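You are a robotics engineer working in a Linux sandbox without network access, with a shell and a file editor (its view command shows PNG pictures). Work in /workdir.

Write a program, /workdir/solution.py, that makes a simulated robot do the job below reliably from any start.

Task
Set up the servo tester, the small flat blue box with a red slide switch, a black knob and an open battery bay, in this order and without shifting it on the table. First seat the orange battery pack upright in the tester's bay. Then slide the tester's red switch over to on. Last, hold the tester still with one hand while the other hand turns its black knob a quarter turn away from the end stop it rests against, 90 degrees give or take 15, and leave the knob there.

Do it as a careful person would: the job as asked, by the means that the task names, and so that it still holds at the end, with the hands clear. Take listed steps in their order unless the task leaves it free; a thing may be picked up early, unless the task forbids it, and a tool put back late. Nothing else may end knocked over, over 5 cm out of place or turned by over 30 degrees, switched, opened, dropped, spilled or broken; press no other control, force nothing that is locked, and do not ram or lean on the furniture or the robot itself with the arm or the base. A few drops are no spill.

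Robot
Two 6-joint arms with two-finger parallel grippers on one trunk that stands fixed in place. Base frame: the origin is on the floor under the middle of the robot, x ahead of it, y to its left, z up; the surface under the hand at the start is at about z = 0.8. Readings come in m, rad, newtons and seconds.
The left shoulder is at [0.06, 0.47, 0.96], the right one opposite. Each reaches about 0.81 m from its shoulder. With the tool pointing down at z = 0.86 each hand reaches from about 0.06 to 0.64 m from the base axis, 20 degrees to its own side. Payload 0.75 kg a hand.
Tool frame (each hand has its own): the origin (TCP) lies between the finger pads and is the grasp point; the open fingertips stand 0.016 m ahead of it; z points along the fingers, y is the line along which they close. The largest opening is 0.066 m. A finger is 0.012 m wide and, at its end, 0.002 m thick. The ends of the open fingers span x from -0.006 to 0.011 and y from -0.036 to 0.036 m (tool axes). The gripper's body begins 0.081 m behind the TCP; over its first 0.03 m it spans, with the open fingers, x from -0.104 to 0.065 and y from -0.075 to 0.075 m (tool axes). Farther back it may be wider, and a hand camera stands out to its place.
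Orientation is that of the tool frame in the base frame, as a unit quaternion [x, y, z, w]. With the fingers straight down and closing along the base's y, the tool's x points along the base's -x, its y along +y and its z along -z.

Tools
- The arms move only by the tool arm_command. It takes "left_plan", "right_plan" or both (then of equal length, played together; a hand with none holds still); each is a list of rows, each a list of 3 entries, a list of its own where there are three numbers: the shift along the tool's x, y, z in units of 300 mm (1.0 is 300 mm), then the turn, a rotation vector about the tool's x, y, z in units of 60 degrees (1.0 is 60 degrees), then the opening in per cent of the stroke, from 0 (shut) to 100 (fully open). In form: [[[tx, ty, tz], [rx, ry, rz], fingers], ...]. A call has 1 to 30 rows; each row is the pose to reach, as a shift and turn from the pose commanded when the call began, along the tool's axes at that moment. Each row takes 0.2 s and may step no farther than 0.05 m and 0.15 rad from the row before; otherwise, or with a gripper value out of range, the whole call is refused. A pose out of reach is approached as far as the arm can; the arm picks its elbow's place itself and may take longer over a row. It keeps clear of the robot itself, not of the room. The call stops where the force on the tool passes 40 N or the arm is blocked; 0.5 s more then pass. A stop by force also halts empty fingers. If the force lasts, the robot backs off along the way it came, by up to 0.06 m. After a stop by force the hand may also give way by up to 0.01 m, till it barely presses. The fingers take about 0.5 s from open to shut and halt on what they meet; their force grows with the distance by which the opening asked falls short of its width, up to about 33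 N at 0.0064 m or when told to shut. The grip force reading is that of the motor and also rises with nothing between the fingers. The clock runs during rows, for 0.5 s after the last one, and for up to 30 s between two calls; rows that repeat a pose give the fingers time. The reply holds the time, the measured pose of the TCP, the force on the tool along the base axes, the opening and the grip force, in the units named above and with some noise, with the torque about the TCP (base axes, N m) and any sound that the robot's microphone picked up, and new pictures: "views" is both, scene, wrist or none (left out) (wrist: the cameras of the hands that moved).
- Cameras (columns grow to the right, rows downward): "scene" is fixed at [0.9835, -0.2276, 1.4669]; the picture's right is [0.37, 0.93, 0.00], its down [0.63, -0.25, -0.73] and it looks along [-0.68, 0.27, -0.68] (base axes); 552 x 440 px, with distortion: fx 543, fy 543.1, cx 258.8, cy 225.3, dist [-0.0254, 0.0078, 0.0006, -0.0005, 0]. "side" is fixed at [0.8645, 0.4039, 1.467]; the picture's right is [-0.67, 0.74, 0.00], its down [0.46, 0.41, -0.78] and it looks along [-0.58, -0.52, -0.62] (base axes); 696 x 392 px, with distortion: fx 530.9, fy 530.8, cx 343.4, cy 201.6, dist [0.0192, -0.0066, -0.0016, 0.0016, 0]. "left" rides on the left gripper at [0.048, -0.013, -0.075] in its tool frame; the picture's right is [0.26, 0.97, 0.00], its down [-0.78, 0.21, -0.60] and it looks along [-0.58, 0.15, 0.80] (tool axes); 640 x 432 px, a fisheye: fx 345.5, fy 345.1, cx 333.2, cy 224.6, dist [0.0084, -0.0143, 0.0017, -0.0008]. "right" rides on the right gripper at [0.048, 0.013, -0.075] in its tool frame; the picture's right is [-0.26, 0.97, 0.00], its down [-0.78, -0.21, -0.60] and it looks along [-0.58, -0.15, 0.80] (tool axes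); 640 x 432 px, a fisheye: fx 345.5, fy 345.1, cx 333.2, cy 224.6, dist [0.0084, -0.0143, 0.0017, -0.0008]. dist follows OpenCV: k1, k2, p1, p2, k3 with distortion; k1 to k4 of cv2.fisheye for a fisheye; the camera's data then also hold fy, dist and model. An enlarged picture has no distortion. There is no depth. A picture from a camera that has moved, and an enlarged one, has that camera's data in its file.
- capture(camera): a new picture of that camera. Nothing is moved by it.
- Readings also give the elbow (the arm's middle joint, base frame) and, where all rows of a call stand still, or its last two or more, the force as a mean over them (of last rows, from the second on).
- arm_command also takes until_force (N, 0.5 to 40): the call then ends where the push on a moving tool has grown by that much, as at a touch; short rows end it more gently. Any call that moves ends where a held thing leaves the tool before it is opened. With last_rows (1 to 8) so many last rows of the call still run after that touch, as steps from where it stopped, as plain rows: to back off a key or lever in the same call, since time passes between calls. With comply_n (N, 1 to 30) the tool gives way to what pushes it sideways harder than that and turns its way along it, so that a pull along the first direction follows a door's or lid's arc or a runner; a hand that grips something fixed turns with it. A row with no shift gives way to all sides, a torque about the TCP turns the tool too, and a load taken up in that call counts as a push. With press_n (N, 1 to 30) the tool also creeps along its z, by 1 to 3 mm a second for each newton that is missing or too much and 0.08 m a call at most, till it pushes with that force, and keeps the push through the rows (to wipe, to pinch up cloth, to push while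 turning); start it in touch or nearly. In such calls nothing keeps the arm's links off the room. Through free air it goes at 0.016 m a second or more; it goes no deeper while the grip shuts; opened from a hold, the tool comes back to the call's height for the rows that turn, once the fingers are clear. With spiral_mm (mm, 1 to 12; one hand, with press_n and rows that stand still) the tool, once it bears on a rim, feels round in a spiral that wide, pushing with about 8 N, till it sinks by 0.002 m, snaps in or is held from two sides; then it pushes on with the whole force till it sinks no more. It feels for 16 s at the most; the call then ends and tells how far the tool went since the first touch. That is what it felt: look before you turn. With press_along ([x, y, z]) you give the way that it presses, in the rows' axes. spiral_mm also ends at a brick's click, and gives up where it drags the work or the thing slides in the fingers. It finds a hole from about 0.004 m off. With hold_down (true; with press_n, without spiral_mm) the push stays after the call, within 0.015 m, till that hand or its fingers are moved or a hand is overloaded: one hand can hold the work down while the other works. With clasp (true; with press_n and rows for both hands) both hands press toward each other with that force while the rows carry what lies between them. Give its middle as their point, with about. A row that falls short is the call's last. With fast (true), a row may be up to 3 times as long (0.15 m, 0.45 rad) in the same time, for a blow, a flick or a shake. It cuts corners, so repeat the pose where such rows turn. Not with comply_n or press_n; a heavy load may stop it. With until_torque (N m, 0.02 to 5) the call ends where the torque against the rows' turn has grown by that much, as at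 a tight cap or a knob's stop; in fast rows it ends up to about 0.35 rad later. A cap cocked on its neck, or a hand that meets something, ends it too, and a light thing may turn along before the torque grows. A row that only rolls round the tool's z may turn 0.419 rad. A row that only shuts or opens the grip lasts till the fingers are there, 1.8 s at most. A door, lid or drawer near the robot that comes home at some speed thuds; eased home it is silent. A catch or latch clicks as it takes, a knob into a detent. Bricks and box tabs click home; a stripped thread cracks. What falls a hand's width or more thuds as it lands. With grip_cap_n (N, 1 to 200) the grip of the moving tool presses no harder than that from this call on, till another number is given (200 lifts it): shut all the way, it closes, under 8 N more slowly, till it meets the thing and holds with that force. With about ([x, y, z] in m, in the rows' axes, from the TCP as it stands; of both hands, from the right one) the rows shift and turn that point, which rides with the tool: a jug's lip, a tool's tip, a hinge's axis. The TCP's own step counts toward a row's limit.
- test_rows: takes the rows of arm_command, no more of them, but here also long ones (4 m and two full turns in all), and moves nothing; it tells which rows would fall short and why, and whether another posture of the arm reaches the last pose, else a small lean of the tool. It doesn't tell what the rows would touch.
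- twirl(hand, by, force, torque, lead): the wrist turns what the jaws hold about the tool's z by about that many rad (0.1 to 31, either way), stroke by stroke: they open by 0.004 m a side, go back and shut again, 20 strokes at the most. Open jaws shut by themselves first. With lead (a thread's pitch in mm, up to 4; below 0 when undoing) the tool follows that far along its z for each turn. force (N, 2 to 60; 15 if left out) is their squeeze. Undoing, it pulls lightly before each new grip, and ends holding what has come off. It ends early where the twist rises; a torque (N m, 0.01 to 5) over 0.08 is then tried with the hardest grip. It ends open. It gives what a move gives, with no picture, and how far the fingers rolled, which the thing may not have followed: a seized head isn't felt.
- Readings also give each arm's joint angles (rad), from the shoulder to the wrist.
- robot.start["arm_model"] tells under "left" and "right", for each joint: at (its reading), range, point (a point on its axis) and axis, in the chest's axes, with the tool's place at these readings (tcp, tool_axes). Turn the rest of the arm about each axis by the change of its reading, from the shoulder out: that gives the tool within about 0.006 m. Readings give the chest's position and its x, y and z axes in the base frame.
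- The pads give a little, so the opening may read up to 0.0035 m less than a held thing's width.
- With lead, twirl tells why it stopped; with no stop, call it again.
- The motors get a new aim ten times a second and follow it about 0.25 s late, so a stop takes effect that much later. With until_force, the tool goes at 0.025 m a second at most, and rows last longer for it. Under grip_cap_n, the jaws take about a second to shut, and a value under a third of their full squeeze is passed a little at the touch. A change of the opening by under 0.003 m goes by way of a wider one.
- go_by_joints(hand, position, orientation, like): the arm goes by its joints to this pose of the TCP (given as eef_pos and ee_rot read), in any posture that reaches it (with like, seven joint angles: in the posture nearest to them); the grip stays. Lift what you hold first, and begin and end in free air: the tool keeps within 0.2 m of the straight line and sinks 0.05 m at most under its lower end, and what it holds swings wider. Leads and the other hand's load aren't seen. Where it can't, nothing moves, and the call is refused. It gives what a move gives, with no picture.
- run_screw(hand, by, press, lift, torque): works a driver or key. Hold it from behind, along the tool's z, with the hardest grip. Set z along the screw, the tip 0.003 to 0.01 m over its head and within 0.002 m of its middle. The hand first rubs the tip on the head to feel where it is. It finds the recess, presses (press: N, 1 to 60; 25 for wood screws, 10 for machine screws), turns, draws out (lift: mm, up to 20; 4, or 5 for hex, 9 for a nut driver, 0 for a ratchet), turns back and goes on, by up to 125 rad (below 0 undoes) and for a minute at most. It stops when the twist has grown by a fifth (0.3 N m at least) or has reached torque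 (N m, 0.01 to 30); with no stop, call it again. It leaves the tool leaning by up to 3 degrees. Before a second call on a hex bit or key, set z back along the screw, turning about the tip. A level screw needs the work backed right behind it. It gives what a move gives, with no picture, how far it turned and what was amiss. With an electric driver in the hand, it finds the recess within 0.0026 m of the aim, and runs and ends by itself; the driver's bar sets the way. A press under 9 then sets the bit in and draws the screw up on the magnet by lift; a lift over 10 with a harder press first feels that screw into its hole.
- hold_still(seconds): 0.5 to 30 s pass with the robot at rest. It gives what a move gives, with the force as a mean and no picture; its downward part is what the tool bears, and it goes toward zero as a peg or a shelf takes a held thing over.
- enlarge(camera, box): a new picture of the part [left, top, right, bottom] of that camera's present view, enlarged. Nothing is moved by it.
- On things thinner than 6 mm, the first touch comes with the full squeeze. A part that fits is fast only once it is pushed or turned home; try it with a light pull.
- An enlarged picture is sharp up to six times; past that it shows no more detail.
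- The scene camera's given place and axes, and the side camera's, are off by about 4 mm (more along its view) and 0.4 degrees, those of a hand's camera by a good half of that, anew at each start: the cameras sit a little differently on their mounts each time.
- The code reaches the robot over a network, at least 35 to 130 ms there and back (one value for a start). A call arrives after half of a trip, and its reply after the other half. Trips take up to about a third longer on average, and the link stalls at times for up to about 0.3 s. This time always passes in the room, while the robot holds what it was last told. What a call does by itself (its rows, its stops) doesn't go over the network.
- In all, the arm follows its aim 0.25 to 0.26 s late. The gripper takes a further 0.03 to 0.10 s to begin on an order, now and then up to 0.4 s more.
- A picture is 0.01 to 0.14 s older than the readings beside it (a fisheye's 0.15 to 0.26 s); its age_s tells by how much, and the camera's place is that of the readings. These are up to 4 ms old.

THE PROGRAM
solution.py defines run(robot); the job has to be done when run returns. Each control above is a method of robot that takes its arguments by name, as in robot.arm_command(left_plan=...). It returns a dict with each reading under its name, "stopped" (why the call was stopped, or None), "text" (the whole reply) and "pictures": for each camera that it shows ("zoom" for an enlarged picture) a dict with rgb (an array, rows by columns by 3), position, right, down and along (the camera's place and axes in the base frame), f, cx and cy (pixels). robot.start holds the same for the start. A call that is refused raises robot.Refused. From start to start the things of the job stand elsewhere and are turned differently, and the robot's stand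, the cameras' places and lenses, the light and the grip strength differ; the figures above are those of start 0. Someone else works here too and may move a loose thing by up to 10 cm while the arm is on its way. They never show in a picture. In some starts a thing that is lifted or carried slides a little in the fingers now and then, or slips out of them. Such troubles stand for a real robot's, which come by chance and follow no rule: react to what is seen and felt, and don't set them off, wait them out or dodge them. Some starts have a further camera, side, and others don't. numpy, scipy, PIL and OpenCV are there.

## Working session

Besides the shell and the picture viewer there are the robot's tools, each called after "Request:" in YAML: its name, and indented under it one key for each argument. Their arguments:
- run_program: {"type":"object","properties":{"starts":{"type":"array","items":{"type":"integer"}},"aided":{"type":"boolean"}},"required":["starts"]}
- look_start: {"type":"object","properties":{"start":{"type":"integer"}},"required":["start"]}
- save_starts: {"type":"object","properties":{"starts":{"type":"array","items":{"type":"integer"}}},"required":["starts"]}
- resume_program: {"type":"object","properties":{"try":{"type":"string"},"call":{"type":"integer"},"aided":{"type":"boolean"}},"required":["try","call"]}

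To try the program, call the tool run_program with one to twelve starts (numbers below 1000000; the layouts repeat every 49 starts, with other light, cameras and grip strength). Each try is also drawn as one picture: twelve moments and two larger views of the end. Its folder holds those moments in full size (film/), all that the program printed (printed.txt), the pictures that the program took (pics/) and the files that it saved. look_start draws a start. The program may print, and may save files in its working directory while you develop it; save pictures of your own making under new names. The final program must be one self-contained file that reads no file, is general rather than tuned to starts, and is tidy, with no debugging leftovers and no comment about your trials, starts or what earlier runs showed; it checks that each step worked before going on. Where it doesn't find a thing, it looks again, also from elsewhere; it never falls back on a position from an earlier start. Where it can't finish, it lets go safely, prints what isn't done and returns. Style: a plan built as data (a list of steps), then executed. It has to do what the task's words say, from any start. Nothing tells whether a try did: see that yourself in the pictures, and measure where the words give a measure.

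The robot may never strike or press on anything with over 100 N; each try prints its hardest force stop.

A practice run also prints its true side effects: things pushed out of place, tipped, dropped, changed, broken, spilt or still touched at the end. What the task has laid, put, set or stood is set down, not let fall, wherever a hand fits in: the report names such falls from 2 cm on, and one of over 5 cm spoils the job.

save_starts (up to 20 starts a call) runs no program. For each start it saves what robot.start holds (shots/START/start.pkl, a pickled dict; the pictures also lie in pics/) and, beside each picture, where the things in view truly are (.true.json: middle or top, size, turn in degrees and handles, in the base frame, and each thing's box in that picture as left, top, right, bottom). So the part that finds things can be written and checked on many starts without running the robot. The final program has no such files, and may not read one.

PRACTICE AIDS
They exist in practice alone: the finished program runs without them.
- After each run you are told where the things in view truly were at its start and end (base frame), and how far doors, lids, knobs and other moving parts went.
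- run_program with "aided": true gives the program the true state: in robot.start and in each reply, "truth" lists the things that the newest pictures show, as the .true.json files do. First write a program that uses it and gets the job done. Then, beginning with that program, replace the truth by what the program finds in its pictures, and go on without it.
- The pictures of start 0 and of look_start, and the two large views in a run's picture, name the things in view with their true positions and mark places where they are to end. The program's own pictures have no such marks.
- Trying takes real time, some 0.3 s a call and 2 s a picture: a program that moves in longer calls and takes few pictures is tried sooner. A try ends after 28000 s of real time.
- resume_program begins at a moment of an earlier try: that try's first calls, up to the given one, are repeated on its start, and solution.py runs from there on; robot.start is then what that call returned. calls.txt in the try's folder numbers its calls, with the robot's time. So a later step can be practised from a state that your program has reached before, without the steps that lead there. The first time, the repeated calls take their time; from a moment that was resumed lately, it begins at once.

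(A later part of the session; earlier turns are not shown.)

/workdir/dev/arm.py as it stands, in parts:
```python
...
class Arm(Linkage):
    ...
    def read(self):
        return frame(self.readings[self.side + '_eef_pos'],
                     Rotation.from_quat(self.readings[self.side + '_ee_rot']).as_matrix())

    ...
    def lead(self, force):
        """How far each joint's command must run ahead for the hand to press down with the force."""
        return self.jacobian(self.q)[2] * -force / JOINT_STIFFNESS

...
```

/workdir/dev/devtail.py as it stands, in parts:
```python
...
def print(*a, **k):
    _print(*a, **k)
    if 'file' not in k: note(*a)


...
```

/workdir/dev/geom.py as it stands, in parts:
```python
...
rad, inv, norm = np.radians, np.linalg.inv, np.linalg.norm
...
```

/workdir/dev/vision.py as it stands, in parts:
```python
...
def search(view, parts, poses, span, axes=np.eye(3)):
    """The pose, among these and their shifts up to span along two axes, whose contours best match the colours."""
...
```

```bash
cd /workdir/dev; cat bench.py plan.py
```

```text
from plan import *
# ------------------------------------------------------------------ keeping track of the things

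GOOD = 0.3                                  # least quality of a fit that is believed
LOOKOUTS = [(0.3, 0.05), (0.36, 0.3), (0.5, 0.2)]   # where a hand looks from, mirrored for the right one


class Bench:
    """What is known of the tester, its controls and the battery pack, kept up to date from pictures."""

    def __init__(self, robot, arms):
        self.robot, self.arms = robot, arms
        pictures = robot.start['pictures']
        self.cameras = {name: View(pictures[name], camera_pose(pictures[name]))
                        for name in ('scene', 'side') if name in pictures}
        self.tester = self.pack = None
        self.pointer = self.end_stop = None     # direction of the knob's pointer, now and when first seen
        self.seated, self.slid = False, 0.0

    def bodies(self):
        return [Body(TESTER_PARTS, self.tester), Body(SWITCH_PARTS, self.tester @ frame([self.slid, 0, 0]))]

    def pack_in_bay(self):
        return [Body([(None, None, SEATED)], self.tester)] if self.seated else []

    def hands(self):
        return np.vstack([arm.spheres(arm.pose, arm.opening) for arm in self.arms])

    def overviews(self):
        """Names and pictures of the fixed cameras, then of the hands' cameras from several places."""
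        for name, camera in self.cameras.items():
            yield name, View(self.robot.capture(camera=name)['pictures'][name], camera.pose, blinds=self.hands())
        for arm in self.arms:
            for other in self.arms:
                other.park()
            for x, y in LOOKOUTS:
                arm.travel(arm.overhead(np.array([x, y * np.sign(arm.shoulder[1]), TABLE])))
                yield arm.side, View(arm.snap(), arm.pose @ arm.mount, blinds=self.hands())

    def closeups(self, point, radius, names=None):
        """Enlarged pictures of a place from the fixed cameras that have it in view."""
        views = []
        for name in names or self.cameras:
            camera = self.cameras[name]
            middle, half = camera.project(point), camera.picture['f'] * radius / norm(point - camera.pose[:3, 3])
            if camera.inside(middle, -half / 3):
                box = np.clip([middle - half, middle + half], 0, camera.rgb.shape[1::-1]).astype(int).ravel()
                picture = self.robot.enlarge(camera=name, box=box.tolist())['pictures']['zoom']
                views.append(View(picture, camera.pose, blinds=self.hands()))
        return views

    def closer(self, name, view, point, radius):
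        return (self.closeups(point, radius, [name]) if name in self.cameras else []) or [view]

    def find_tester(self):
        """Finds the tester anywhere on the table, and makes the fixed cameras agree on where it is."""
        found = {}
        for count, (name, view) in enumerate(self.overviews(), 1):
            rough = spot_tester(view)
            if rough is not None:
                view, = self.closer(name, view, rough[:3, 3] + UP * PANEL, 90 * MM)
                view = View(view.picture, view.pose, spread(4 * MM, rad(0.4)), blinds=self.hands())
                tester = Body(TESTER_PARTS, rough, on_table(20 * MM, rad(10)))
                if quality(fit([view], [tester], 10 * MM)) > GOOD + 0.1:
                    found[name] = tester.pose, view.pose
                note('tester in', name, '%.2f' % quality(fit([view], [tester], MM)), show(tester.pose))  #DBG
            if found and count >= len(self.cameras):
                break
        else:
            raise Trouble('the tester is not to be seen')
        poses = [tester for tester, _ in found.values()]
        self.tester = blend(poses[0], poses[-1], 0.5)
        for name in found.keys() & self.cameras.keys():
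            self.cameras[name].pose = self.tester @ inv(found[name][0]) @ found[name][1]

    def find_pack(self):
        """Finds the battery pack standing or lying anywhere on the table."""
        for name, overview in self.overviews():
            options = [(GOOD + 0.1, None, None)]
            for place in blobs(overview, is_orange(overview.rgb), TABLE + 0.025, 3e-4, 5e-3):
                view, = self.closer(name, overview, place, 70 * MM)
                options.append((*fit_resting_pack(view, place, self.bodies()), view))
                note('pack in', name, '%.2f' % options[-1][0], options[-1][1] is not None and show(options[-1][1]))  #DBG
                if options[-1][0] > 2 * GOOD:
                    break
            _, pose, view = max(options, key=lambda option: option[0])
            if view:
                standing = pose[2, 2] > 0.7
                self.pack = pose if standing else foot_down([view] + self.closeups(pose[:3, 3], 70 * MM), pose)
                keep('found', [view], [Body(PACK_PARTS, self.pack)])  #DBG
                return
        raise Trouble('the battery pack is not to be seen')

    def inspect(self):
        """Looks at the tester closely with the fixed cameras, notes where it is and gives the pictures."""
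        views = self.closeups(self.tester[:3, 3] + UP * 35 * MM, 90 * MM)
        tester = Body(TESTER_PARTS, self.tester, on_table(4 * MM, rad(3)))
        tally = fit(views, [tester] + self.pack_in_bay(), 6 * MM)[:, 0]
        note('inspect', tally.tolist(), show(inv(self.tester) @ tester.pose))  #DBG
        if quality(tally) > GOOD:
            self.tester = tester.pose
        elif tally[:, 1].sum() > 60:
            raise Trouble('the tester is not where it was')
        return views

    def read_controls(self, views):
        """Notes how the switch and the knob stand, as far as the pictures show them."""
        slid = switch_in(views, self.tester, self.bodies()[:1] + self.pack_in_bay())
        point = carry(self.tester, [POINTER])
        angles = [pointer_in(view, self.tester) for view in views if not view.hidden(point, self.pack_in_bay())[0]]
        angles = [angle for angle in angles if angle is not None]
        note('controls', slid if slid is None else round(slid * 1e3, 1), np.round(np.degrees(angles), 1))  #DBG
        if slid is not None:
            self.slid = slid
        if angles:
            self.pointer = np.median([DIAL_MIDDLE + wrap(angle - DIAL_MIDDLE) for angle in angles])
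        if self.end_stop is None:
            self.end_stop = self.pointer

    def watch_switch(self, arm):
        """Notes how the switch stands while a hand is at it."""
        closeups = self.closeups(carry(self.tester, SWITCH.mean(0)), 60 * MM)
        self.read_controls([arm.view(arm.snap(), self.hands())] + closeups)

    def review(self):
        """Brings everything up to date while the hands are out of the way."""
        views = self.inspect()
        seat = seats(self.tester)[0]
        pack = Body(PACK_PARTS, seat, spread([1.5 * MM, 1.5 * MM, 4 * MM], rad(3)))
        tally = fit(views, [pack] + self.bodies(), 6 * MM)[:, 0]
        distance, angle = gap(seat, pack.pose)
        note('seated?', tally.tolist(), show(inv(seat) @ pack.pose))  #DBG
        keep('review', views, [pack] + self.bodies())  #DBG
        if tally[:, 1].sum() > 15:
            self.seated = quality(tally) > GOOD and distance < 4 * MM and angle < rad(8)
        if self.seated:
            self.pack = seat
        self.read_controls(views)

    def register(self, arm, bodies, target):
        """Fits a new picture of the hand's camera to the bodies that a function makes.

        Gives the picture and the tally and pose of one of them; a fit too far from what was expected counts nothing."""
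        picture, options = arm.snap(), []
        for guided in (False, True):
            view, things = arm.view(picture, self.hands()), bodies()
            if guided:
                aim_at(view, things[target])
            tally = fit([view], things, 10 * MM)[0, target]
            surprise = view.drift() @ inv(view.prior_doubt) @ view.drift()
            options.append((view, tally * [surprise < 120, 1], things[target].pose))
        note('sight', arm.side, ['%.2f' % quality(o[1]) for o in options], tally, np.round(view.drift() * [1e3, 1e3, 1e3, 57, 57, 57], 1), 'surprise %.0f' % surprise, 'sd', np.round(np.sqrt(np.diag(view.doubt))[:3] * 1e3, 1), 'pack', show(inv(things[-1].prior) @ things[-1].pose))  #DBG
        keep('sight', [view], things)  #DBG
        return max(options, key=lambda option: quality(option[1]))

    def sight_tester(self, arm):
        """Calibrates the arm on the tester and gives its camera's picture in a list, which is empty if it shows too little.

        Where the picture leaves a doubt, the fixed cameras make sure that the tester is still in its place."""
        view, tally, _ = self.register(arm, lambda: self.bodies() + self.pack_in_bay(), 0)
        if quality(tally) < GOOD:
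            self.inspect()
        if quality(tally) < 0.7 * GOOD:
            return []
        arm.learn(view)
        return [view]

    def sight_pack(self, arm, doubt):
        """Measures where the resting battery is, as the hand's camera sees it."""
        view, tally, pack = self.register(arm, lambda: self.bodies() + [Body(PACK_PARTS, self.pack, doubt)], 2)
        if quality(tally) < GOOD:
            raise Trouble('the battery pack is not where it was')
        arm.learn(view)
        self.pack = pack

    def track_pack(self, arm, expected):
        """Measures with every camera where the battery in the hand is, which may have sagged or swung in the fingers."""
        picture, closeups, options = arm.snap(), self.closeups(expected[:3, 3] - UP * 25 * MM, 90 * MM), []
        for sag in np.arange(0, 40, 6) * MM:
            for swing in (0, -0.15, 0.15):
                view, guess = arm.view(picture, self.hands()), moved(expected, -UP * sag, arm.pose[:3, 1] * swing)
                pack = Body(PACK_PARTS, guess, spread(4 * MM, rad(6)))
                options.append((fit([view] + closeups, [pack] + self.bodies(), 6 * MM), view, pack))
            tally, view, pack = max(options, key=lambda option: option[0][:, 0, 0].sum())
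            if sag and quality(tally[:, 0]) > 2 * GOOD:
                break
        note('track', [o[0][:, 0, 0].sum().item() for o in options], tally[:, 0].tolist(), 'tester', tally[:, 1].tolist(), show(inv(expected) @ pack.pose), 'sd', np.round(np.sqrt(np.diag(pack.doubt)) * [1e3, 1e3, 1e3, 57, 57, 57], 1), 'view', np.round(view.drift() * [1e3, 1e3, 1e3, 57, 57, 57], 1))  #DBG
        keep('track', [view] + closeups, [pack] + self.bodies())  #DBG
        if tally[1:, 1, 1].sum() > 150 and quality(tally[1:, 1]) < GOOD:
            raise Trouble('the tester is not where it was')
        if quality(tally[:, 0]) < GOOD:
            raise Trouble('the battery pack is not in the hand as it should be')
        arm.learn(view)
        self.pack = pack.pose

    def free_spots(self):
        """Places within both hands' reach where the table is bare, with no lead across it."""
        spots = np.array([flat(x, y, 0) for x in (0.36, 0.42, 0.48) for y in (-0.12, -0.06, 0, 0.06, 0.12)])
        spots = spots[clearance(spots, np.zeros((1, 4)), [(self.tester, CASE), (self.tester, LEAD)]) > 60 * MM]
        patch = np.array([(x, y, 0) for x in range(-30, 31) for y in range(-30, 31) if np.hypot(x, y) < 30]) * MM
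        bare = np.ones(len(spots), bool)
        for view in self.closeups(spots[:, :3, 3].mean(0), 0.2, ['scene']):
            colours = view.colours(view.project(spots[:, None, :3, 3] + patch))
            bare = (colours[..., 1] < 0.62 * colours[..., 0]).sum(1) < 5
        note('spots', spots[:, :2, 3].tolist(), bare)  #DBG
        return spots[bare if bare.any() else slice(None), :2, 3]
from arm import *
# ------------------------------------------------------------------ choosing grasps and touches

LEAD = block([0, 36, 36], [20, 44, 38])     # where the plugged-in lead arches over the case
SWITCH_ON = SWITCH + [SWITCH_TRAVEL, 0, 0]
FIXTURES = [(np.eye(4), block([500, 0, 750], [2000, 2000, 100])), (np.eye(4), block([0, 0, 860], [420, 1300, 110]))]
SEAT = frame([BAY.mean(0)[0], BAY.mean(0)[1], BAY_FLOOR + PACK[1, 2]])
SEATED = PACK + SEAT[:3, 3]
KNOB_GRIP = np.r_[KNOB.mean(0)[:2], 28.5 * MM]
KNOB_OPENING, PACK_OPENING = 34 * MM, 48 * MM
PUSH_HEIGHT, PUSH_GAP = 23 * MM, 2.5 * MM
HOVER = 20 * MM
SHORT = 2.5 * MM                            # a press begins this far above what it presses on
REGRASP = 2.0                               # price of setting the battery down to grasp it anew
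SHUN = 0.5                                  # price of a pose like one at which there was trouble
APART = 12 * MM                             # least room between the two arms

Carry = namedtuple('Carry', 'arm grasp width goal')
Turn = namedtuple('Turn', 'arm start stroke holder hold')


def tool_at(point, axes, tool_point=PAD):
    """Tool poses that put a point of the tool on a point in the room."""
    poses = np.tile(np.eye(4), np.broadcast_shapes(np.shape(point)[:-1], axes.shape[:-2]) + (1, 1))
    poses[..., :3, :3], poses[..., :3, 3] = axes, point - (axes @ np.asarray(tool_point)[..., None])[..., 0]
    return poses


def obstacles_on(tester, *boxes):
    return [(tester, box) for box in (LEAD, *boxes)] + FIXTURES


def pose_cost(arm, poses, opening, obstacles, wanted, least=2 * MM):
    """Strain at the poses and just above them, plus a price for scant room and for what has gone wrong before."""
    cost = np.maximum(arm.strain(poses), arm.strain(raised(poses, HOVER)))
    for axes in arm.shunned:
        cost += SHUN * (np.abs(poses[..., :3, :3] - axes).max((-2, -1)) < 0.25)
    live = np.isfinite(cost)
    room = clearance(poses[live], hand_shape(arm.side, opening), obstacles)
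    cost[live] += np.where(room < least, np.inf, 3 * np.maximum(1 - room / wanted, 0) ** 2)
    return cost


def entry(arm, pose, tester):
    """Poses on the hand's way from its vantage to just above the pose."""
    return np.array([blend(arm.vantage(pose, tester), raised(pose, HOVER), s) for s in np.linspace(0, 1, 5)])


def can_enter(arm, pose, opening, tester):
    way = np.concatenate([[arm.aloft(arm.vantage(pose, tester))], entry(arm, pose, tester), [raised(pose, HOVER / 2)]])
    room = clearance(way, hand_shape(arm.side, opening), [(tester, SEATED), (tester, LEAD)])
    return room[:2].min() > 12 * MM and room.min() > 0 and np.isfinite(arm.strain(way)).all()


def pack_grasps():
    """Tool poses in the battery's frame, with the width that each grips and its price.

    Near its middle the battery is held best; a hand that must tilt far needs its top. Only where it lies can a
    hand come from the side of its foot."""
    tilts = [*range(-90, 91, 6), -135, -120, -105, 105, 120, 135]
    options = [(height * MM, lean(rad(azimuth), rad(tilt))) for height in (6, 13, 21) for azimuth in (0, 90, 180, 270)
               for tilt in tilts]
    heights, axes = map(np.array, zip(*options))
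    return tool_at(np.outer(heights, UP), axes), np.abs(axes[:, :, 1]) @ (PACK[1] - PACK[0]), heights / (30 * MM)


def seats(tester):
    return np.array([tester @ SEAT @ frame(R=turn(UP * yaw)) for yaw in (0, np.pi)])


def plan_carry(arms, tester, pack, find_spots, held=None):
    """The first of the fewest, easiest moves that take the battery to its seat, and whether it ends there.

    Only if no single move will do are the spots asked for, where the battery can be set down between two."""
    grasps, widths, price = pack_grasps()
    if held:
        grasps, widths, price = np.concatenate([[held.grasp], grasps]), np.r_[held.width, widths], np.r_[0, price]
    obstacles = [(tester, box) for box in (LEAD, BAY, CASE, KNOB, SWITCH)] + FIXTURES[1:]

    def costs(places, height=0.0):
        poses = places[:, None] @ grasps
        return np.hstack([np.maximum(pose_cost(arm, poses, PACK_OPENING, obstacles, 12 * MM), arm.strain(raised(poses, height)))
                          + np.where(clearance(poses, hand_shape(arm.side, PACK_OPENING), FIXTURES[:1]) < MM, np.inf, 0)
                          + price / 2 for arm in arms])

    first = costs(pack[None])[0]
    if held:
        first = np.where(np.arange(len(first)) == arms.index(held.arm) * len(grasps), 0, np.inf)
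    places = seats(tester)
    cost, to_go = 1.5 * costs(places, 40 * MM), np.zeros(2)
    if (first + cost).min() > 2 * REGRASP:
        rests = RESTS[:1] if pack[2, 2] > 0.7 else [RESTS[0], (-PACK[0] @ np.abs(pack[2, :3]), pack[:3, :3])]
        spots = np.array([frame([x, y, TABLE + height], turn(UP * rad(yaw)) @ R)
                          for x, y in find_spots() for height, R in rests for yaw in range(0, 360, 15)])
        places, cost = np.concatenate([places, spots]), np.vstack([cost, costs(spots)])
        to_go = np.r_[to_go, np.full(len(spots), np.inf)]
        for _ in range(3):
            to_go[2:] = (cost[2:] + (cost + to_go[:, None]).min(0)).min(1) + REGRASP
    total = first + cost + to_go[:, None]
    place, choice = np.unravel_index(total.argmin(), total.shape)
    if not np.isfinite(total[place, choice]):
        raise Trouble('no hand can bring the battery pack from where it is to the bay')
    k, g = divmod(choice, len(grasps))
    note('carry cost %.1f' % total.min(), describe(arms[k], pack @ grasps[g]), '>', describe(arms[k], places[place] @ grasps[g]), 'width %.3f at %.0f' % (widths[g], carry(grasps[g], PAD)[2] * 1e3), 'seat' if place < 2 else places[place][:2, 3])  #DBG
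    return Carry(arms[k], grasps[g], widths[g], places[place]), place < 2


def touches(arm, points, azimuths, tilts, rolls, aside=0.0):
    """Tool poses that put on each point the lowest edge of the shut fingertips, or of the one so far aside.

    With them comes a price for each lean."""
    outward = arm.outward(points.mean(0))
    azimuth, tilt, roll = rad(np.array(list(itertools.product(azimuths, tilts, rolls)))).T
    axes = Rotation.from_euler('ZYZ', np.c_[outward + azimuth, np.pi - tilt, roll]).as_matrix()
    edge = TIP + [0, aside, 0] + TIP_HALF * np.clip(-4 * axes[:, 2], -1, 1)
    return tool_at(points[:, None], axes, edge), 0.27 * azimuth ** 2 + 0.15 * roll ** 2


def plan_slide(arms, tester, at):
    """Hand, opening and pose that put a fingertip just behind the switch's cap, to push it to on.

    Wide open, the fingers can reach past the battery pack on both sides."""
    way, across, cap = tester[:3, 0], tester[:3, 1], SWITCH + [at, 0, 0]
    point = carry(tester, [[cap[0, 0], cap.mean(0)[1], PUSH_HEIGHT]])
    options = []
    for arm, aside in itertools.product(arms, (0, STROKE / 2, -STROKE / 2)):
        (poses,), price = touches(arm, point, range(-72, 73, 8), range(4, 61, 4), range(-90, 91, 15), aside)
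        live, opening = np.isfinite(arm.strain(poses)), 2 * abs(aside)
        poses, price, shape = poses[live], price[live], hand_shape(arm.side, opening)
        poses[:, :3, 3] += np.outer(poses[:, :3, 2] @ across, across * 4 * MM)
        for _ in range(30):
            lack = PUSH_GAP - clearance(poses, shape[:20], [(tester, cap)])
            poses[:, :3, 3] -= np.outer(np.maximum(lack, 0), way)
        ends = np.array([poses, frame(way * (SWITCH_TRAVEL - at + 2 * PUSH_GAP)) @ poses])
        cost = pose_cost(arm, ends, opening, obstacles_on(tester, BAY, SEATED, KNOB), 10 * MM).max(0) + price
        cost += 5 * np.maximum(1 - clearance(ends[1], shape, [(tester, CASE)]) / (3.5 * MM), 0)
        cost += 2.5 * np.minimum(poses[:, :3, 2] @ way, 0) ** 2 + 0.3 * bool(aside)
        options += [(c, arm, opening, pose) for c, pose in zip(cost, poses) if np.isfinite(c)]
    for cost, arm, opening, pose in sorted(options, key=lambda option: option[0]):
        if can_enter(arm, pose, opening, tester):
            note('slide cost %.1f' % cost, describe(arm, pose), opening, 'z', np.round((inv(tester) @ pose)[:3, 2], 2), 'tips', np.round(carry(inv(tester) @ pose, TIP + np.outer([-1, 1], [0, opening / 2, 0])) * 1e3).tolist(), 'room %.0f' % (1e3 * clearance(pose, hand_shape(arm.side, opening), obstacles_on(tester, BAY, SEATED, KNOB))))  #DBG
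            return arm, opening, pose
    raise Trouble('no hand can reach the switch')


def hold_options(arm, tester):
    """Costs and tool poses, cheapest first, for pressing on the top panel or on a corner of the bay's rim."""
    points = np.array([(x, y, PANEL / MM) for x in np.linspace(-58, 58, 15) for y in np.linspace(-39, 39, 12)]) * MM
    spots, dot = tool_at(carry(tester, points), np.eye(3), np.zeros(3)), np.zeros((1, 4))
    price = 0.3 * ((points[:, :2] / CASE[1, :2]) ** 4).sum(1) + (clearance(spots, dot, [(tester, DISPLAY)]) < 4 * MM)
    free = clearance(spots, dot, obstacles_on(tester, BAY, KNOB, SWITCH_ON)) > 8 * MM
    rim = corners(BAY + np.outer([1, -1], [2.2 * MM, 2.2 * MM, 0]))[1::2]
    poses, lean_price = touches(arm, carry(tester, np.vstack([points[free], rim])) + UP * SHORT,
                                range(-75, 76, 15), (10, 20, 30, 40, 48, 54, 60), (-80, -40, -20, 0, 20, 40, 80))
    cost = pose_cost(arm, poses, 0, obstacles_on(tester, KNOB, SWITCH_ON), 10 * MM, 3 * MM)
    cost += np.r_[price[free], np.full(len(rim), 1.2)][:, None] + lean_price
    poses, cost, shape = poses[np.isfinite(cost)], cost[np.isfinite(cost)], hand_shape(arm.side, 0)
    room = np.minimum(clearance(poses, shape, [(tester, BAY), (tester, SEATED)]),
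                      clearance(poses, shape[12:], [(tester, CASE)]) + 2 * MM)
    cost += np.where(room < 0, np.inf, 1.5 * np.maximum(1 - room / (8 * MM), 0) ** 2)
    order = np.argsort(cost)[:np.isfinite(cost).sum()]
    return cost[order], poses[order]


def swung(pose, pivot, angle, count):
    """Poses from the given one on, turned about an upright axis by up to the angle."""
    return np.array([moved(pose, spin=UP * angle * s, pivot=pivot) for s in np.linspace(0, 1, count)])


def knob_options(arm, tester, angle):
    """Unlike ways, cheapest first, to turn the knob in equal strokes: cost, first pose and angle of a stroke."""
    point, step = carry(tester, KNOB_GRIP), rad(7.5)
    leans = list(itertools.product(range(-48, 61, 4), range(-16, 17, 8)))
    azimuths = arm.outward(point) + np.sign(angle) * step * np.arange(-24, 25)
    grid = tool_at(point, turn(np.outer(azimuths, UP)) @ np.array(
        [[turn([rad(bank), 0, 0]) @ lean(0, rad(tilt))] for tilt, bank in leans]))
    shape = hand_shape(arm.side, KNOB_OPENING)
    grid[..., 2, 3] += np.maximum(TABLE + PANEL + 2.5 * MM - lowest(grid, shape[:20]), 0)
    cost = pose_cost(arm, grid, KNOB_OPENING, obstacles_on(tester, BAY, SEATED, SWITCH_ON), 10 * MM)
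    cost += [[0.8 * (bank / 16) ** 2] for _, bank in leans]
    options = []
    for span in (12, 6, 4, 3, 2):
        worst = np.lib.stride_tricks.sliding_window_view(cost, span + 1, 1).max(2)
        worst += 0.7 * (np.ceil(abs(angle) / (span * step) - 0.05) - 1)
        for _ in range(25):
            i, j = np.unravel_index(worst.argmin(), worst.shape)
            if np.isfinite(worst[i, j]):
                options.append((worst[i, j], grid[i, j], np.sign(angle) * span * step))
                worst[np.abs(grid[:, :-span] - grid[i, j]).max((2, 3)) < 0.2] = np.inf
    return sorted(options, key=lambda option: option[0])


def separation(swept, candidates):
    """Least distance between a set of spheres and each of the candidates' sets."""
    swept = swept.reshape(-1, 4)
    distance = cdist(candidates[..., :3].reshape(-1, 3), swept[:, :3]) - swept[:, 3]
    return (distance.min(1).reshape(candidates.shape[:2]) - candidates[..., 3]).min(1)


def plan_turn(arms, tester, angle):
    """The easiest pairing of one hand turning the knob with the other hand holding the tester down."""
    best = np.inf, None
    for arm, other in (arms, arms[::-1]):
        options = knob_options(arm, tester, angle)
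        if not options:
            continue
        hold_cost, holds = hold_options(other, tester)
        if not len(holds):
            continue
        bulk = other.spheres(holds, 0)
        for cost, start, stroke in options:
            if cost + hold_cost[0] > best[0] or not can_enter(arm, start, KNOB_OPENING, tester):
                continue
            arc = swung(start, carry(tester, KNOB_GRIP), stroke, 5)
            way_in = np.concatenate([arm.route(arm.home, arm.vantage(start, tester))[-2::-3], entry(arm, start, tester)[::2]])
            swept = arm.spheres(np.concatenate([arc, raised(arc[::2], HOVER), way_in]), KNOB_OPENING)
            for batch in np.array_split(np.arange(len(holds)), len(holds) // 100 + 1):
                batch = batch[cost + hold_cost[batch] < best[0]]
                if len(batch):
                    batch = batch[separation(swept[[0, 4], -23:], bulk[batch, -23:]) > APART]
                if len(batch):
                    apart = separation(swept, bulk[batch])
                    total = cost + hold_cost[batch] + 4 * np.maximum(1 - apart / (3 * APART), 0) ** 2
                    for k in np.argsort(total):
                        if total[k] < best[0] and apart[k] > APART and can_enter(other, holds[batch[k]], 0, tester):
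                            best = total[k], Turn(arm, start, stroke, other, holds[batch[k]])
    if best[1] is None:
        raise Trouble('the two hands cannot both reach the tester')
    note('turn cost %.1f' % best[0], describe(best[1].arm, best[1].start), round(np.degrees(best[1].stroke)), 'hold', describe(best[1].holder, best[1].hold), np.round(carry(inv(tester) @ best[1].hold, TIP) * 1e3))  #DBG
    return best[1]


def describe(arm, T):  #DBG
    q = arm.joints(T)  #DBG
    return '%s tilt%2.0f bank%3.0f bend%.2f lift%.2f' % (arm.side[0], np.degrees(np.arccos(min(1, -T[2, 2]))), np.degrees(np.arcsin(T[2, 1])), q[2], q[1])  #DBG
```

```bash
cd /workdir/dev; cat geom.py devtail.py build.py
```

```text
import itertools
from collections import namedtuple

import cv2
import numpy as np
from scipy.linalg import block_diag
from scipy.spatial.distance import cdist
from scipy.spatial.transform import Rotation

MM = 0.001
TABLE = 0.8
UP = np.array([0.0, 0.0, 1.0])
rad, inv, norm = np.radians, np.linalg.inv, np.linalg.norm


# ------------------------------------------------------------------ geometry

def frame(p=(0, 0, 0), R=None):
    T = np.eye(4)
    T[:3, 3] = p
    if R is not None:
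        T[:3, :3] = R
    return T


def turn(v):
    return Rotation.from_rotvec(v).as_matrix()


def rotvec(R):
    return Rotation.from_matrix(R).as_rotvec()


def carry(T, points):
    return np.asarray(points) @ T[:3, :3].T + T[:3, 3]


def unit(v):
    return v / np.maximum(norm(v, axis=-1, keepdims=True), 1e-12)


def wrap(angle):
    return (angle + np.pi) % (2 * np.pi) - np.pi


def heading(v):
    return np.arctan2(v[1], v[0])


def flat(x, y, yaw, z=TABLE):
    return frame([x, y, z], turn(UP * yaw))


def moved(T, shift=(0, 0, 0), spin=(0, 0, 0), pivot=None):
    """T turned about a pivot (its own origin if none), then shifted, both in base axes."""
    R = turn(np.asarray(spin, float))
    pivot = T[:3, 3] if pivot is None else pivot
    return frame(pivot + R @ (T[:3, 3] - pivot) + shift, R @ T[:3, :3])


def blend(A, B, t):
    return moved(A, t * (B[:3, 3] - A[:3, 3]), t * rotvec(B[:3, :3] @ A[:3, :3].T))


def gap(A, B):
    return norm(A[:3, 3] - B[:3, 3]), norm(rotvec(A[:3, :3].T @ B[:3, :3]))


def lean(azimuth, tilt):
    """Tool axes with the fingers tilted from straight down toward an azimuth."""
    return turn(UP * azimuth) @ turn([0, np.pi - tilt, 0])


def block(centre, size):
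    """Low and high corner, in metres, of a box given in millimetres."""
    return (np.array(centre) + np.outer([-0.5, 0.5], size)) * MM


def corners(box):
    return np.array(list(itertools.product(*box.T)))



def note(*a):  #DBG
    print(*a, flush=True)  #DBG


# ---- development only
import pickle, traceback, time
KEPT, BLINDS = [], []
NOTES = open('notes.txt', 'w')


def note(*a):
    print(*a, file=NOTES, flush=True)


_print = print


def print(*a, **k):
    _print(*a, **k)
    if 'file' not in k: note(*a)


np.set_printoptions(linewidth=220, suppress=True)


def show(T):
    return '[%s | %s]' % (' '.join('%.1f' % v for v in T[:3, 3] * 1e3), ' '.join('%.1f' % v for v in np.degrees(rotvec(T[:3, :3]))))


def keep(tag, views, bodies):
    KEPT.append((tag, [(v.picture, v.pose.copy()) for v in views], [(b.parts[0][0], b.pose.copy()) for b in bodies]))
    BLINDS.append([v.blinds for v in views])


def truth(job):
    r = job.bench.robot.last_truth
    if r is None:
        return
    note('   TRUTH', '; '.join('%s %s' % (t['name'][-7:], t['now'] if 'now' in t else (t['centre'], t['yaw'], t['tilt'])) for t in r if 'now' in t and 'tester' in t['name'] or t['name'] in ('battery pack', 'servo tester')))


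class Recorder:
    def __init__(self, robot):
        self.robot, self.start, self.Refused, self.log = robot, robot.start, robot.Refused, []
        self.last_truth = robot.start.get('truth')

    def __getattr__(self, name):
        def call(**kw):
            r = getattr(self.robot, name)(**kw)
            self.log.append((name, kw, r))
            if r.get('truth') and r.get('pictures'): self.last_truth = r['truth']
            extra = [l for l in r['text'].split('\n') if not l.startswith(('left', 'right', 'chest', 'clock')) and 'times;' not in l and 'stops so far' not in l]
            if extra and name != 'capture':
                note('   TEXT', extra)
            return r
        return call


plain_run = run


def run(robot):
    rec = Recorder(robot)
    try:
        plain_run(rec)
    except Exception:
        print(traceback.format_exc())
    finally:
        print('calls', len(rec.log), 'pictures', sum(len(r.get('pictures', {})) for _, _, r in rec.log), 'clock', max([r.get('clock', 0) for _, _, r in rec.log] + [0]))
        pickle.dump(dict(start=robot.start, log=rec.log, kept=KEPT, blinds=BLINDS), open('log.pkl', 'wb'))
import sys,re
dev='dev' in sys.argv
parts=[]
for m in('geom','vision','arm','plan','bench','job'):
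    L=open(f'/workdir/dev/{m}.py').read().split('\n')
    if m!='geom': L=L[1:]
    if not dev: L=[l for l in L if not l.endswith('#DBG')]
    parts.append('\n'.join(L).strip('\n'))
s='\n\n\n'.join(parts)+'\n'
if dev: s+=open('/workdir/dev/devtail.py').read()
for a in sys.argv[2:]: s+='\n'+open('/workdir/dev/'+a).read()
open('/workdir/solution.py','w').write(s)
compile(s,'s','exec'); print(len(s.split('\n')),'lines')
```

```bash
cd /workdir/runs; for s in 2020 359 308; do echo "#### $s"; sed -n '/== turn/,$p' 029_start$s/notes.txt | grep -v '^sight' | cut -c1-170 | sed 's/terms.*//' ; done
```

```text
#### 2020
== turn the knob a quarter turn while holding the tester
turn cost 4.6 r tilt16 bank 16 bend0.83 lift1.03 -45 hold l tilt54 bank-31 bend0.77 lift1.21 [ 55. -37.  25.]
   189.5 l n23 way -++--+ miss [  0  -2   6  15  -4 -11] mm [-0.6  1.7 -1.5] 
   193.5 l n12 way -+-++- miss [ 1  2 -1  5  4 -2] mm [ 0.2  0.9 -1.7] 
   196.0 l n 5 way -++--+ miss [  0  -2   8 -12  -5  11] mm [-0.6  0.4 -0.7] 
   198.3 l n 5 way 0+---+ miss [  0  -4   6 -19  -5  17] mm [-0.2 -0.3  1.4] 
   press left lead [-0. 84. 50. 30. 32. -0.] e [  2. -74. -38. -32. -26.  -8.] [9.7, -6.7, 26.2]
holding [63.4 -47.4 33.9 | -134.6 5.1 49.6] [61.6 -47.1 36.7 | -134.8 6.4 50.5]
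   205.8 r n20 way ++++-- miss [-3  1 -2  2  7 -6] mm [ 0.1 -1.8 -0. ] 
   209.5 r n11 way ++---+ miss [-2  3 -7  2 -2 -2] mm [2.2 0.5 0.9] 
   212.1 r n 5 way +++--+ miss [-4 -6 16  1 -8 -5] mm [-0.5 -2.9 -1.5] 
   214.0 r n 3 way ++-0++ miss [-2 -2 10 -2 -6  2] mm [-0.2 -1.9 -1.9] 
   215.9 r n 3 way ++-++- miss [-1 -1  0  1  1 -3] mm [ 0.3 -0.5  0.8] 
   218.2 r n 5 way ++++-- miss [ 2  2 -4 -1  6  1] mm [-0.7  0.5  0.1] 
knob gripped 0.0233 [-0.7 -0.4  3.7] bend 0.83
   224.1 r n15 way ++--++ miss [ 0  4 -9  5  8 -3] mm [0.  0.9 0.1] 
   230.9 r n21 way -+-++- miss [ 4 -4 -2 -2  2  7] mm [-1.   2.   2.7] 
inspect [[113, 125], [148, 168]] [-0.2 -3.4 -0.0 | 0.0 0.0 2.8]
controls 11.8 [113.5]
turned 46.17809996539818 holder [4.1 1.4 -0.5 | 0.1 0.7 -1.0]
   TRUTH ry pack ([0.596, -0.17, 0.858], 163.0, 0);  switch 0.012;  tester ([0.567, -0.138, 0.822], 163.0, 0); er knob -24.3
   234.3 r n 5 way -+++-- miss [ 1  4 -3  2  1 -3] mm [-0.3  0.8 -1.2] 
   236.6 r n 5 way 0++0-- miss [ 1  0 -2 -2  4 -3] mm [-0.3  0.1  0.3] 
knob gripped 0.0229 [ 0.3 -0.6  4.4] bend 0.82
   242.5 r n14 way ++--++ miss [ 2 -4  5  0 -5  3] mm [-0.6  0.8  0.9] 
   249.3 r n21 way -+-++- miss [ 2  2 -1 -2  0  2] mm [-0.4  0.5 -0.9] 
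inspect [[118, 130], [148, 170]] [-1.0 -2.0 0.0 | 0.0 0.0 2.0]
controls 11.9 [69.9]
turned 89.79713108282354 holder [4.6 0.9 -0.6 | 0.1 0.8 -1.0]
   TRUTH ry pack ([0.599, -0.167, 0.858], 164.0, 0);  switch 0.012;  tester ([0.569, -0.136, 0.822], 165.0, 0); er knob 19.7
   255.9 r n17 way ---++- miss [-4 -2  3  3 -3 -5] mm [ 0.8 -1.4  0.2] 
   260.6 r n17 way --+--- miss [-3  1  0 -1 -1  1] mm [ 0.6 -0.9 -0.3] 
   266.7 l n18 way +-+-++ miss [  1 -14   6  -4  -2   3] mm [0.3 0.8 6.9] 
   272.8 l n23 way +-+++- miss [-10   3 -10   8   1 -18] mm [ 1.8 -2.3  2.4] 
inspect [[285, 332], [320, 343]] [0.1 -0.1 -0.0 | 0.0 0.0 0.2]
seated? [[53, 56], [56, 62]] [0.3 0.5 -0.2 | 0.3 0.8 0.5]
controls 11.9 [69.7 70.8]
   TRUTH ry pack ([0.599, -0.167, 0.858], 165.0, 0);  switch 0.012;  tester ([0.569, -0.136, 0.822], 165.0, 0); er knob 19.7
All steps are done.
calls 167 pictures 81 clock 272.8
#### 359
== turn the knob a quarter turn while holding the tester
turn cost 1.2 r tilt24 bank  0 bend1.22 lift0.84 -90 hold l tilt40 bank-24 bend1.19 lift0.92 [-54. -25.  24.]
   124.4 l n20 way -++--+ miss [ 1  4 -3 -2 -1  8] mm [ 0.8 -0.4 -1. ] 
   128.0 l n10 way -+-+-- miss [ 2  2 -1  2  4 -2] mm [ 0.5  0.8 -1. ] 
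   130.4 l n 5 way -++--+ miss [ 2  3 -6  5  1 -8] mm [ 2.  -0.1  0.3] 
   132.2 l n 3 way --+--+ miss [ 1 -5  0  0  0 -1] mm [ 0.6 -0.1  2.9] 
   134.4 l n 5 way 0++--+ miss [ 1 -3  5 -4 -3  9] mm [-0.   0.8  0.2] 
   press left lead [-0. 71. 42. 37. 18. -0.] e [ -0. -62. -30. -40. -20.   5.] [10.7, -13.9, 27.8]
holding [-64.2 -21.5 34.8 | -37.8 137.2 -21.4] [-61.6 -21.1 38.3 | -37.9 137.0 -21.5]
   144.4 r n27 way ++++-- miss [ 2 -2  1 -8  3  0] mm [-0.6 -0.7  0.4] 
   147.8 r n10 way ++++-- miss [-1  4 -4 -1  2 -3] mm [ 0.8 -0.2 -1. ] 
   150.2 r n 5 way ++++-- miss [ 1  1 -5  0  0  6] mm [0.9 1.  0.9] 
   152.4 r n 5 way 0+++-- miss [ 1 -1  2  1 -4  2] mm [-0.2  0.7  0.2] 
knob gripped 0.0227 [-0.4  0.6  0.2] bend 1.24
   160.2 r n25 way ++--++ miss [ 0 -2  2 10  0 -7] mm [-0.9  0.1  0.4] 
   169.9 r n31 way -+--+- miss [ 0 -4  4 -2  1  0] mm [-0.7 -1.   0.5] 
inspect [[208, 212], [232, 258]] [-2.1 -2.3 0.0 | 0.0 -0.0 -1.2]
controls 11.4 [68.2]
turned 91.8903278226924 holder [5.5 2.2 -0.1 | -0.1 0.6 -0.1]
   TRUTH ry pack ([0.446, -0.049, 0.858], -78.0, 0);  switch 0.012;  tester ([0.432, -0.091, 0.822], -79.0, 0); er knob 19.8
   175.5 r n15 way -+--++ miss [ 2  1 -2  2  0  1] mm [-0.5  1.4  0.4] 
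   181.7 r n21 way --+--+ miss [ 0 -2  2  7 -2 -2] mm [-0.7  1.1  0.1] 
   187.0 l n15 way +-++++ miss [ 0 -4  2  2 -3  4] mm [0.5 0.4 1.5] 
   192.6 l n20 way +-+++- miss [-1  1  2 -2  0 -6] mm [-0.6 -0.4 -0.8] 
inspect [[315, 330], [345, 366]] [-0.2 -0.3 -0.0 | -0.0 0.0 -0.1]
seated? [[54, 56], [42, 56]] [-0.4 -0.6 -0.1 | 0.1 -0.6 1.5]
controls 11.9 [69.7 70.7]
   TRUTH ry pack ([0.446, -0.049, 0.858], -78.0, 0);  switch 0.012;  tester ([0.432, -0.091, 0.822], -79.0, 0); er knob 19.8
All steps are done.
calls 123 pictures 61 clock 192.6
#### 308
== turn the knob a quarter turn while holding the tester
turn cost 2.1 r tilt40 bank  0 bend0.83 lift1.10 -45 hold l tilt40 bank-13 bend1.29 lift0.87 [-54. -26.  24.]
   123.9 l n18 way -++--+ miss [ 0  2 -3  4 -3  7] mm [ 1.3  0.1 -0. ] 
   127.4 l n10 way -+---- miss [ 3 -4  5 -2  0  1] mm [0.  1.6 0.5] 
   130.1 l n 6 way -+---+ miss [  1   3 -10   8  -1  -8] mm [ 2.8 -0.5  1.4] 
   131.9 l n 3 way 0-+-++ miss [ 1  2 -2 -6  2 11] mm [ 0.1 -0.3 -0. ] 
   134.2 l n 5 way 0++--+ miss [ 0 -1  2  0 -1 -1] mm [-0.   0.4  0.2] 
   press left lead [-0. 69. 41. 39. 13. -0.] e [ -1. -57. -35. -35. -14.   2.] [12.2, -8.8, 26.2]
holding [-62.7 -23.9 35.8 | -16.2 139.9 -11.9] [-61.8 -23.9 38.6 | -16.0 139.7 -11.9]
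   141.7 r n19 way ++++-- miss [-1  1  0  2  1  3] mm [ 0.2 -0.4 -0.5] 
   145.1 r n10 way ++--++ miss [-1  3 -1 -3 -7  2] mm [ 1.9 -0.6 -1. ] 
   147.6 r n 5 way 0+++-- miss [ 1  0  0  0  2 -2] mm [-0.9  0.5 -0.4] 
   149.8 r n 5 way -+++-- miss [ 0 -1  3  3  2 -2] mm [-0.9 -0.2 -0.4] 
knob gripped 0.0228 [-0.7 -0.2 -0.3] bend 0.88
   155.9 r n14 way ++--++ miss [ 4  1  1 10  4 -5] mm [-2.8  1.2 -1.8] 
   163.2 r n22 way -+-++- miss [ 0 -5  5 -4  0  5] mm [-0.1 -1.   1.4] 
inspect [[245, 269], [271, 304]] [-2.1 -1.5 0.0 | 0.0 -0.0 -0.6]
controls 11.6 [112.6 112.6]
turned 47.05804103985117 holder [4.1 0.3 0.3 | 0.1 0.4 -0.5]
   TRUTH ry pack ([0.553, 0.078, 0.858], -66.0, 0);  switch 0.012;  tester ([0.547, 0.034, 0.822], -66.0, 0); er knob -22.9
   166.2 r n 5 way ++++-- miss [ 0 -5  1  2  8  0] mm [-1.3  0.3  2.3] 
   168.5 r n 5 way 0+++-- miss [ 0  2  0  2 -3  1] mm [ 0.1  0.2 -0.8] 
knob gripped 0.0229 [0.3 0.7 0.1] bend 0.88
   174.7 r n13 way ++--++ miss [ 2  4  0  4 -3  1] mm [-1.5  1.3 -2.4] 
   181.8 r n21 way -+-++- miss [-1 -2 -4  1  4 -6] mm [0.6 0.3 2.7] 
inspect [[234, 266], [278, 306]] [-0.9 0.2 0.0 | 0.0 -0.0 0.4]
controls 11.8 [67.9 68. ]
turned 91.70829461470758 holder [4.7 -0.1 0.1 | 0.1 0.6 -0.4]
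   TRUTH ry pack ([0.553, 0.079, 0.858], -66.0, 0);  switch 0.012;  tester ([0.547, 0.035, 0.822], -66.0, 0); er knob 21.8
   188.2 r n18 way --+++- miss [ 1 -4 -1  4  1 -2] mm [-0.2  0.8  2.7] 
   192.7 r n16 way --+-++ miss [-3  2  1  4 -6  4] mm [ 1.1  0.2 -0.6] 
   198.0 l n15 way +-++++ miss [ 1  3 -2 -3  3  1] mm [ 0.1 -0.3 -0.8] 
   202.8 l n18 way +-+++- miss [ 5  1  2 -5 -1  3] mm [-0.1  0.6 -0.8] 
inspect [[324, 342], [318, 335]] [-0.2 -0.3 -0.0 | -0.0 0.0 -0.1]
seated? [[44, 48], [42, 56]] [0.1 1.8 0.1 | -0.8 0.3 0.3]
controls 12.0 [68. 69.]
   TRUTH ry pack ([0.553, 0.079, 0.858], -66.0, 0);  switch 0.012;  tester ([0.546, 0.035, 0.822], -66.0, 0); er knob 21.8
All steps are done.
calls 118 pictures 54 clock 202.8
```

```bash
cd /workdir/dev; cat > holdshift.py <<'E'
import sys,glob,re,numpy as np
rows=[]
for d in sorted(sum([glob.glob(f'/workdir/runs/{r}*') for r in sys.argv[1:]],[])):
    t=open(d+'/notes.txt').read()
    if '== turn' not in t or t.count('== turn')>1: continue
    a=t[t.index('== turn'):]
    m=re.search(r'hold ([lr]) tilt *(\d+) bank *(-?\d+) bend([\d.]+) lift([\d.]+) \[(.*)\]',a); side=m.group(1)
    T=re.findall(r'tester \(\[([-\d.]+), ([-\d.]+), [\d.]+\], ([-\d.]+)',t)
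    if not T: continue
    x,y,yaw=map(float,T[-1]); R=np.array([[np.cos(np.radians(yaw)),-np.sin(np.radians(yaw))],[np.sin(np.radians(yaw)),np.cos(np.radians(yaw))]])
    S=sum(np.array(re.findall(r'-?\d+\.\d',l[l.rindex('['):]),float) for l in a.split('\n') if l.startswith('inspect'))
    p=np.array(m.group(6).split(),float)[:2]
    at=S[:2]+np.radians(S[5])*np.array([-p[1],p[0]])
    out=np.array([x,y])+R@p*1e-3-[.06,.47 if side=='l' else -.47]; out/=np.linalg.norm(out); tan=np.array([-out[1],out[0]])
    F=np.array(re.search(r'press \w+ lead.*\] \[(.*)\]',a).group(1).split(','),float)
    sg=1 if side=='r' else -1
    rows.append([(R@at)@out,sg*(R@at)@tan,S[5],F[:2]@out,sg*F[:2]@tan,F[2],float(m.group(2)),float(m.group(4))])
    print(d[14:].ljust(16),side,'rad %5.1f tan %5.1f yaw %5.1f | F rad %5.1f tan %5.1f z %5.1f | tilt %.0f bend %.2f'%tuple(rows[-1]))
print(np.mean(rows,0).round(2),np.std(rows,0).round(2))
E
python3 holdshift.py 027 028; python3 holdshift.py 029
```

```text
027_start2026    l rad   1.2 tan   0.8 yaw   0.5 | F rad  -8.2 tan  -2.4 z  18.7 | tilt 60 bend 0.71
027_start3000    l rad  -0.7 tan  -0.0 yaw   1.9 | F rad   8.0 tan  -2.2 z  15.3 | tilt 60 bend 0.69
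027_start3002    l rad  -0.2 tan   0.0 yaw   0.4 | F rad  16.6 tan  -3.6 z  16.2 | tilt 54 bend 0.64
027_start3004    r rad   0.2 tan  -0.1 yaw  -1.2 | F rad  -4.2 tan   1.0 z  19.1 | tilt 54 bend 0.76
027_start3006    l rad   1.1 tan   0.8 yaw   0.5 | F rad   4.4 tan  -1.7 z  19.3 | tilt 60 bend 0.71
027_start3008    r rad  -0.1 tan   0.1 yaw  -0.1 | F rad   6.2 tan  -1.4 z  20.0 | tilt 48 bend 0.89
027_start3010    l rad  -1.0 tan   0.1 yaw  -0.5 | F rad   6.2 tan  -0.9 z  17.6 | tilt 40 bend 1.22
027_start3012    r rad  -1.3 tan   0.0 yaw  -0.5 | F rad   6.5 tan  -1.4 z  15.4 | tilt 54 bend 0.77
027_start3014    l rad  -0.8 tan  -0.1 yaw  -0.3 | F rad  -5.4 tan   0.8 z  17.0 | tilt 40 bend 1.14
027_start3016    l rad  -0.1 tan   0.1 yaw   0.2 | F rad  13.9 tan  -4.5 z  19.3 | tilt 54 bend 0.83
027_start3018    l rad  -0.0 tan  -0.3 yaw   0.0 | F rad  -3.5 tan   0.7 z  17.8 | tilt 54 bend 0.84
028_start103     l rad  -1.6 tan  -0.1 yaw   0.5 | F rad  17.5 tan  -2.3 z  19.3 | tilt 30 bend 0.98
028_start2026    l rad   1.1 tan   0.9 yaw  -0.1 | F rad  15.0 tan   1.9 z  13.5 | tilt 60 bend 0.72
028_start2032    r rad  -0.6 tan   0.1 yaw  -0.2 | F rad  -8.5 tan   2.0 z  18.3 | tilt 54 bend 0.80
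028_start2041    r rad  -2.4 tan   0.7 yaw   1.3 | F rad  13.5 tan  -1.2 z  16.0 | tilt 40 bend 0.82
028_start3008    r rad   0.0 tan   0.0 yaw   0.0 | F rad  -1.2 tan   0.5 z  19.6 | tilt 48 bend 0.88
028_start3014    l rad  -1.1 tan  -0.1 yaw  -0.1 | F rad  13.2 tan   1.2 z  17.9 | tilt 30 bend 1.03
028_start3022    l rad  -0.4 tan   0.2 yaw  -0.6 | F rad   2.4 tan  -0.7 z  17.3 | tilt 40 bend 1.52
028_start3024    l rad  -0.5 tan   0.2 yaw   1.0 | F rad  -2.8 tan  -2.7 z  17.5 | tilt 60 bend 1.16
028_start3026    l rad   0.1 tan  -0.2 yaw   0.4 | F rad  14.4 tan   4.3 z  18.3 | tilt 60 bend 0.96
028_start3028    l rad   0.1 tan  -0.2 yaw  -0.1 | F rad   2.3 tan   0.6 z  17.8 | tilt 54 bend 0.86
028_start510     l rad  -0.1 tan  -0.0 yaw   0.2 | F rad  23.9 tan  -2.6 z  17.7 | tilt 54 bend 0.72
[-0.34  0.13  0.15  5.93 -0.67 17.68 50.36  0.89] [0.85 0.33 0.66 9.   2.05 1.58 9.37 0.21]
029_start2009    l rad  -2.1 tan   0.4 yaw   0.9 | F rad  10.2 tan  -0.4 z  29.1 | tilt 54 bend 0.65
029_start2019    l rad  -2.9 tan  -0.8 yaw  -1.4 | F rad  18.1 tan   3.9 z  26.6 | tilt 48 bend 0.92
029_start2020    l rad  -2.1 tan   0.6 yaw   5.0 | F rad  11.4 tan  -3.1 z  26.2 | tilt 54 bend 0.77
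029_start2022    l rad  -0.7 tan  -0.1 yaw   1.8 | F rad   6.6 tan  -1.2 z  29.5 | tilt 54 bend 0.66
029_start2037    l rad  -0.8 tan   0.1 yaw   2.3 | F rad   4.4 tan   0.2 z  29.0 | tilt 54 bend 0.65
029_start2041    r rad  -2.2 tan   2.7 yaw  -1.2 | F rad  10.8 tan  -0.5 z  -1.9 | tilt 40 bend 0.83
029_start3000    l rad   0.9 tan  -3.8 yaw  -1.9 | F rad -10.1 tan   2.5 z  -0.5 | tilt 60 bend 0.71
029_start3006    l rad   2.3 tan   1.4 yaw   2.9 | F rad  15.7 tan   0.5 z  28.5 | tilt 60 bend 0.72
029_start3020    l rad  -3.4 tan   0.2 yaw   0.5 | F rad  22.0 tan  -4.0 z  26.7 | tilt 40 bend 0.90
029_start308     l rad  -3.6 tan  -0.2 yaw  -0.3 | F rad  15.0 tan  -1.6 z  26.2 | tilt 40 bend 1.29
029_start359     l rad  -3.2 tan   0.2 yaw  -1.3 | F rad  17.5 tan  -1.3 z  27.8 | tilt 40 bend 1.19
029_start560     l rad  -2.0 tan   0.3 yaw  -0.7 | F rad  12.7 tan  -2.2 z  29.2 | tilt 40 bend 1.21
[-1.65  0.09  0.55 11.2  -0.6  23.03 48.67  0.88] [ 1.72  1.43  2.01  7.97  2.13 10.9   7.89  0.22]
```

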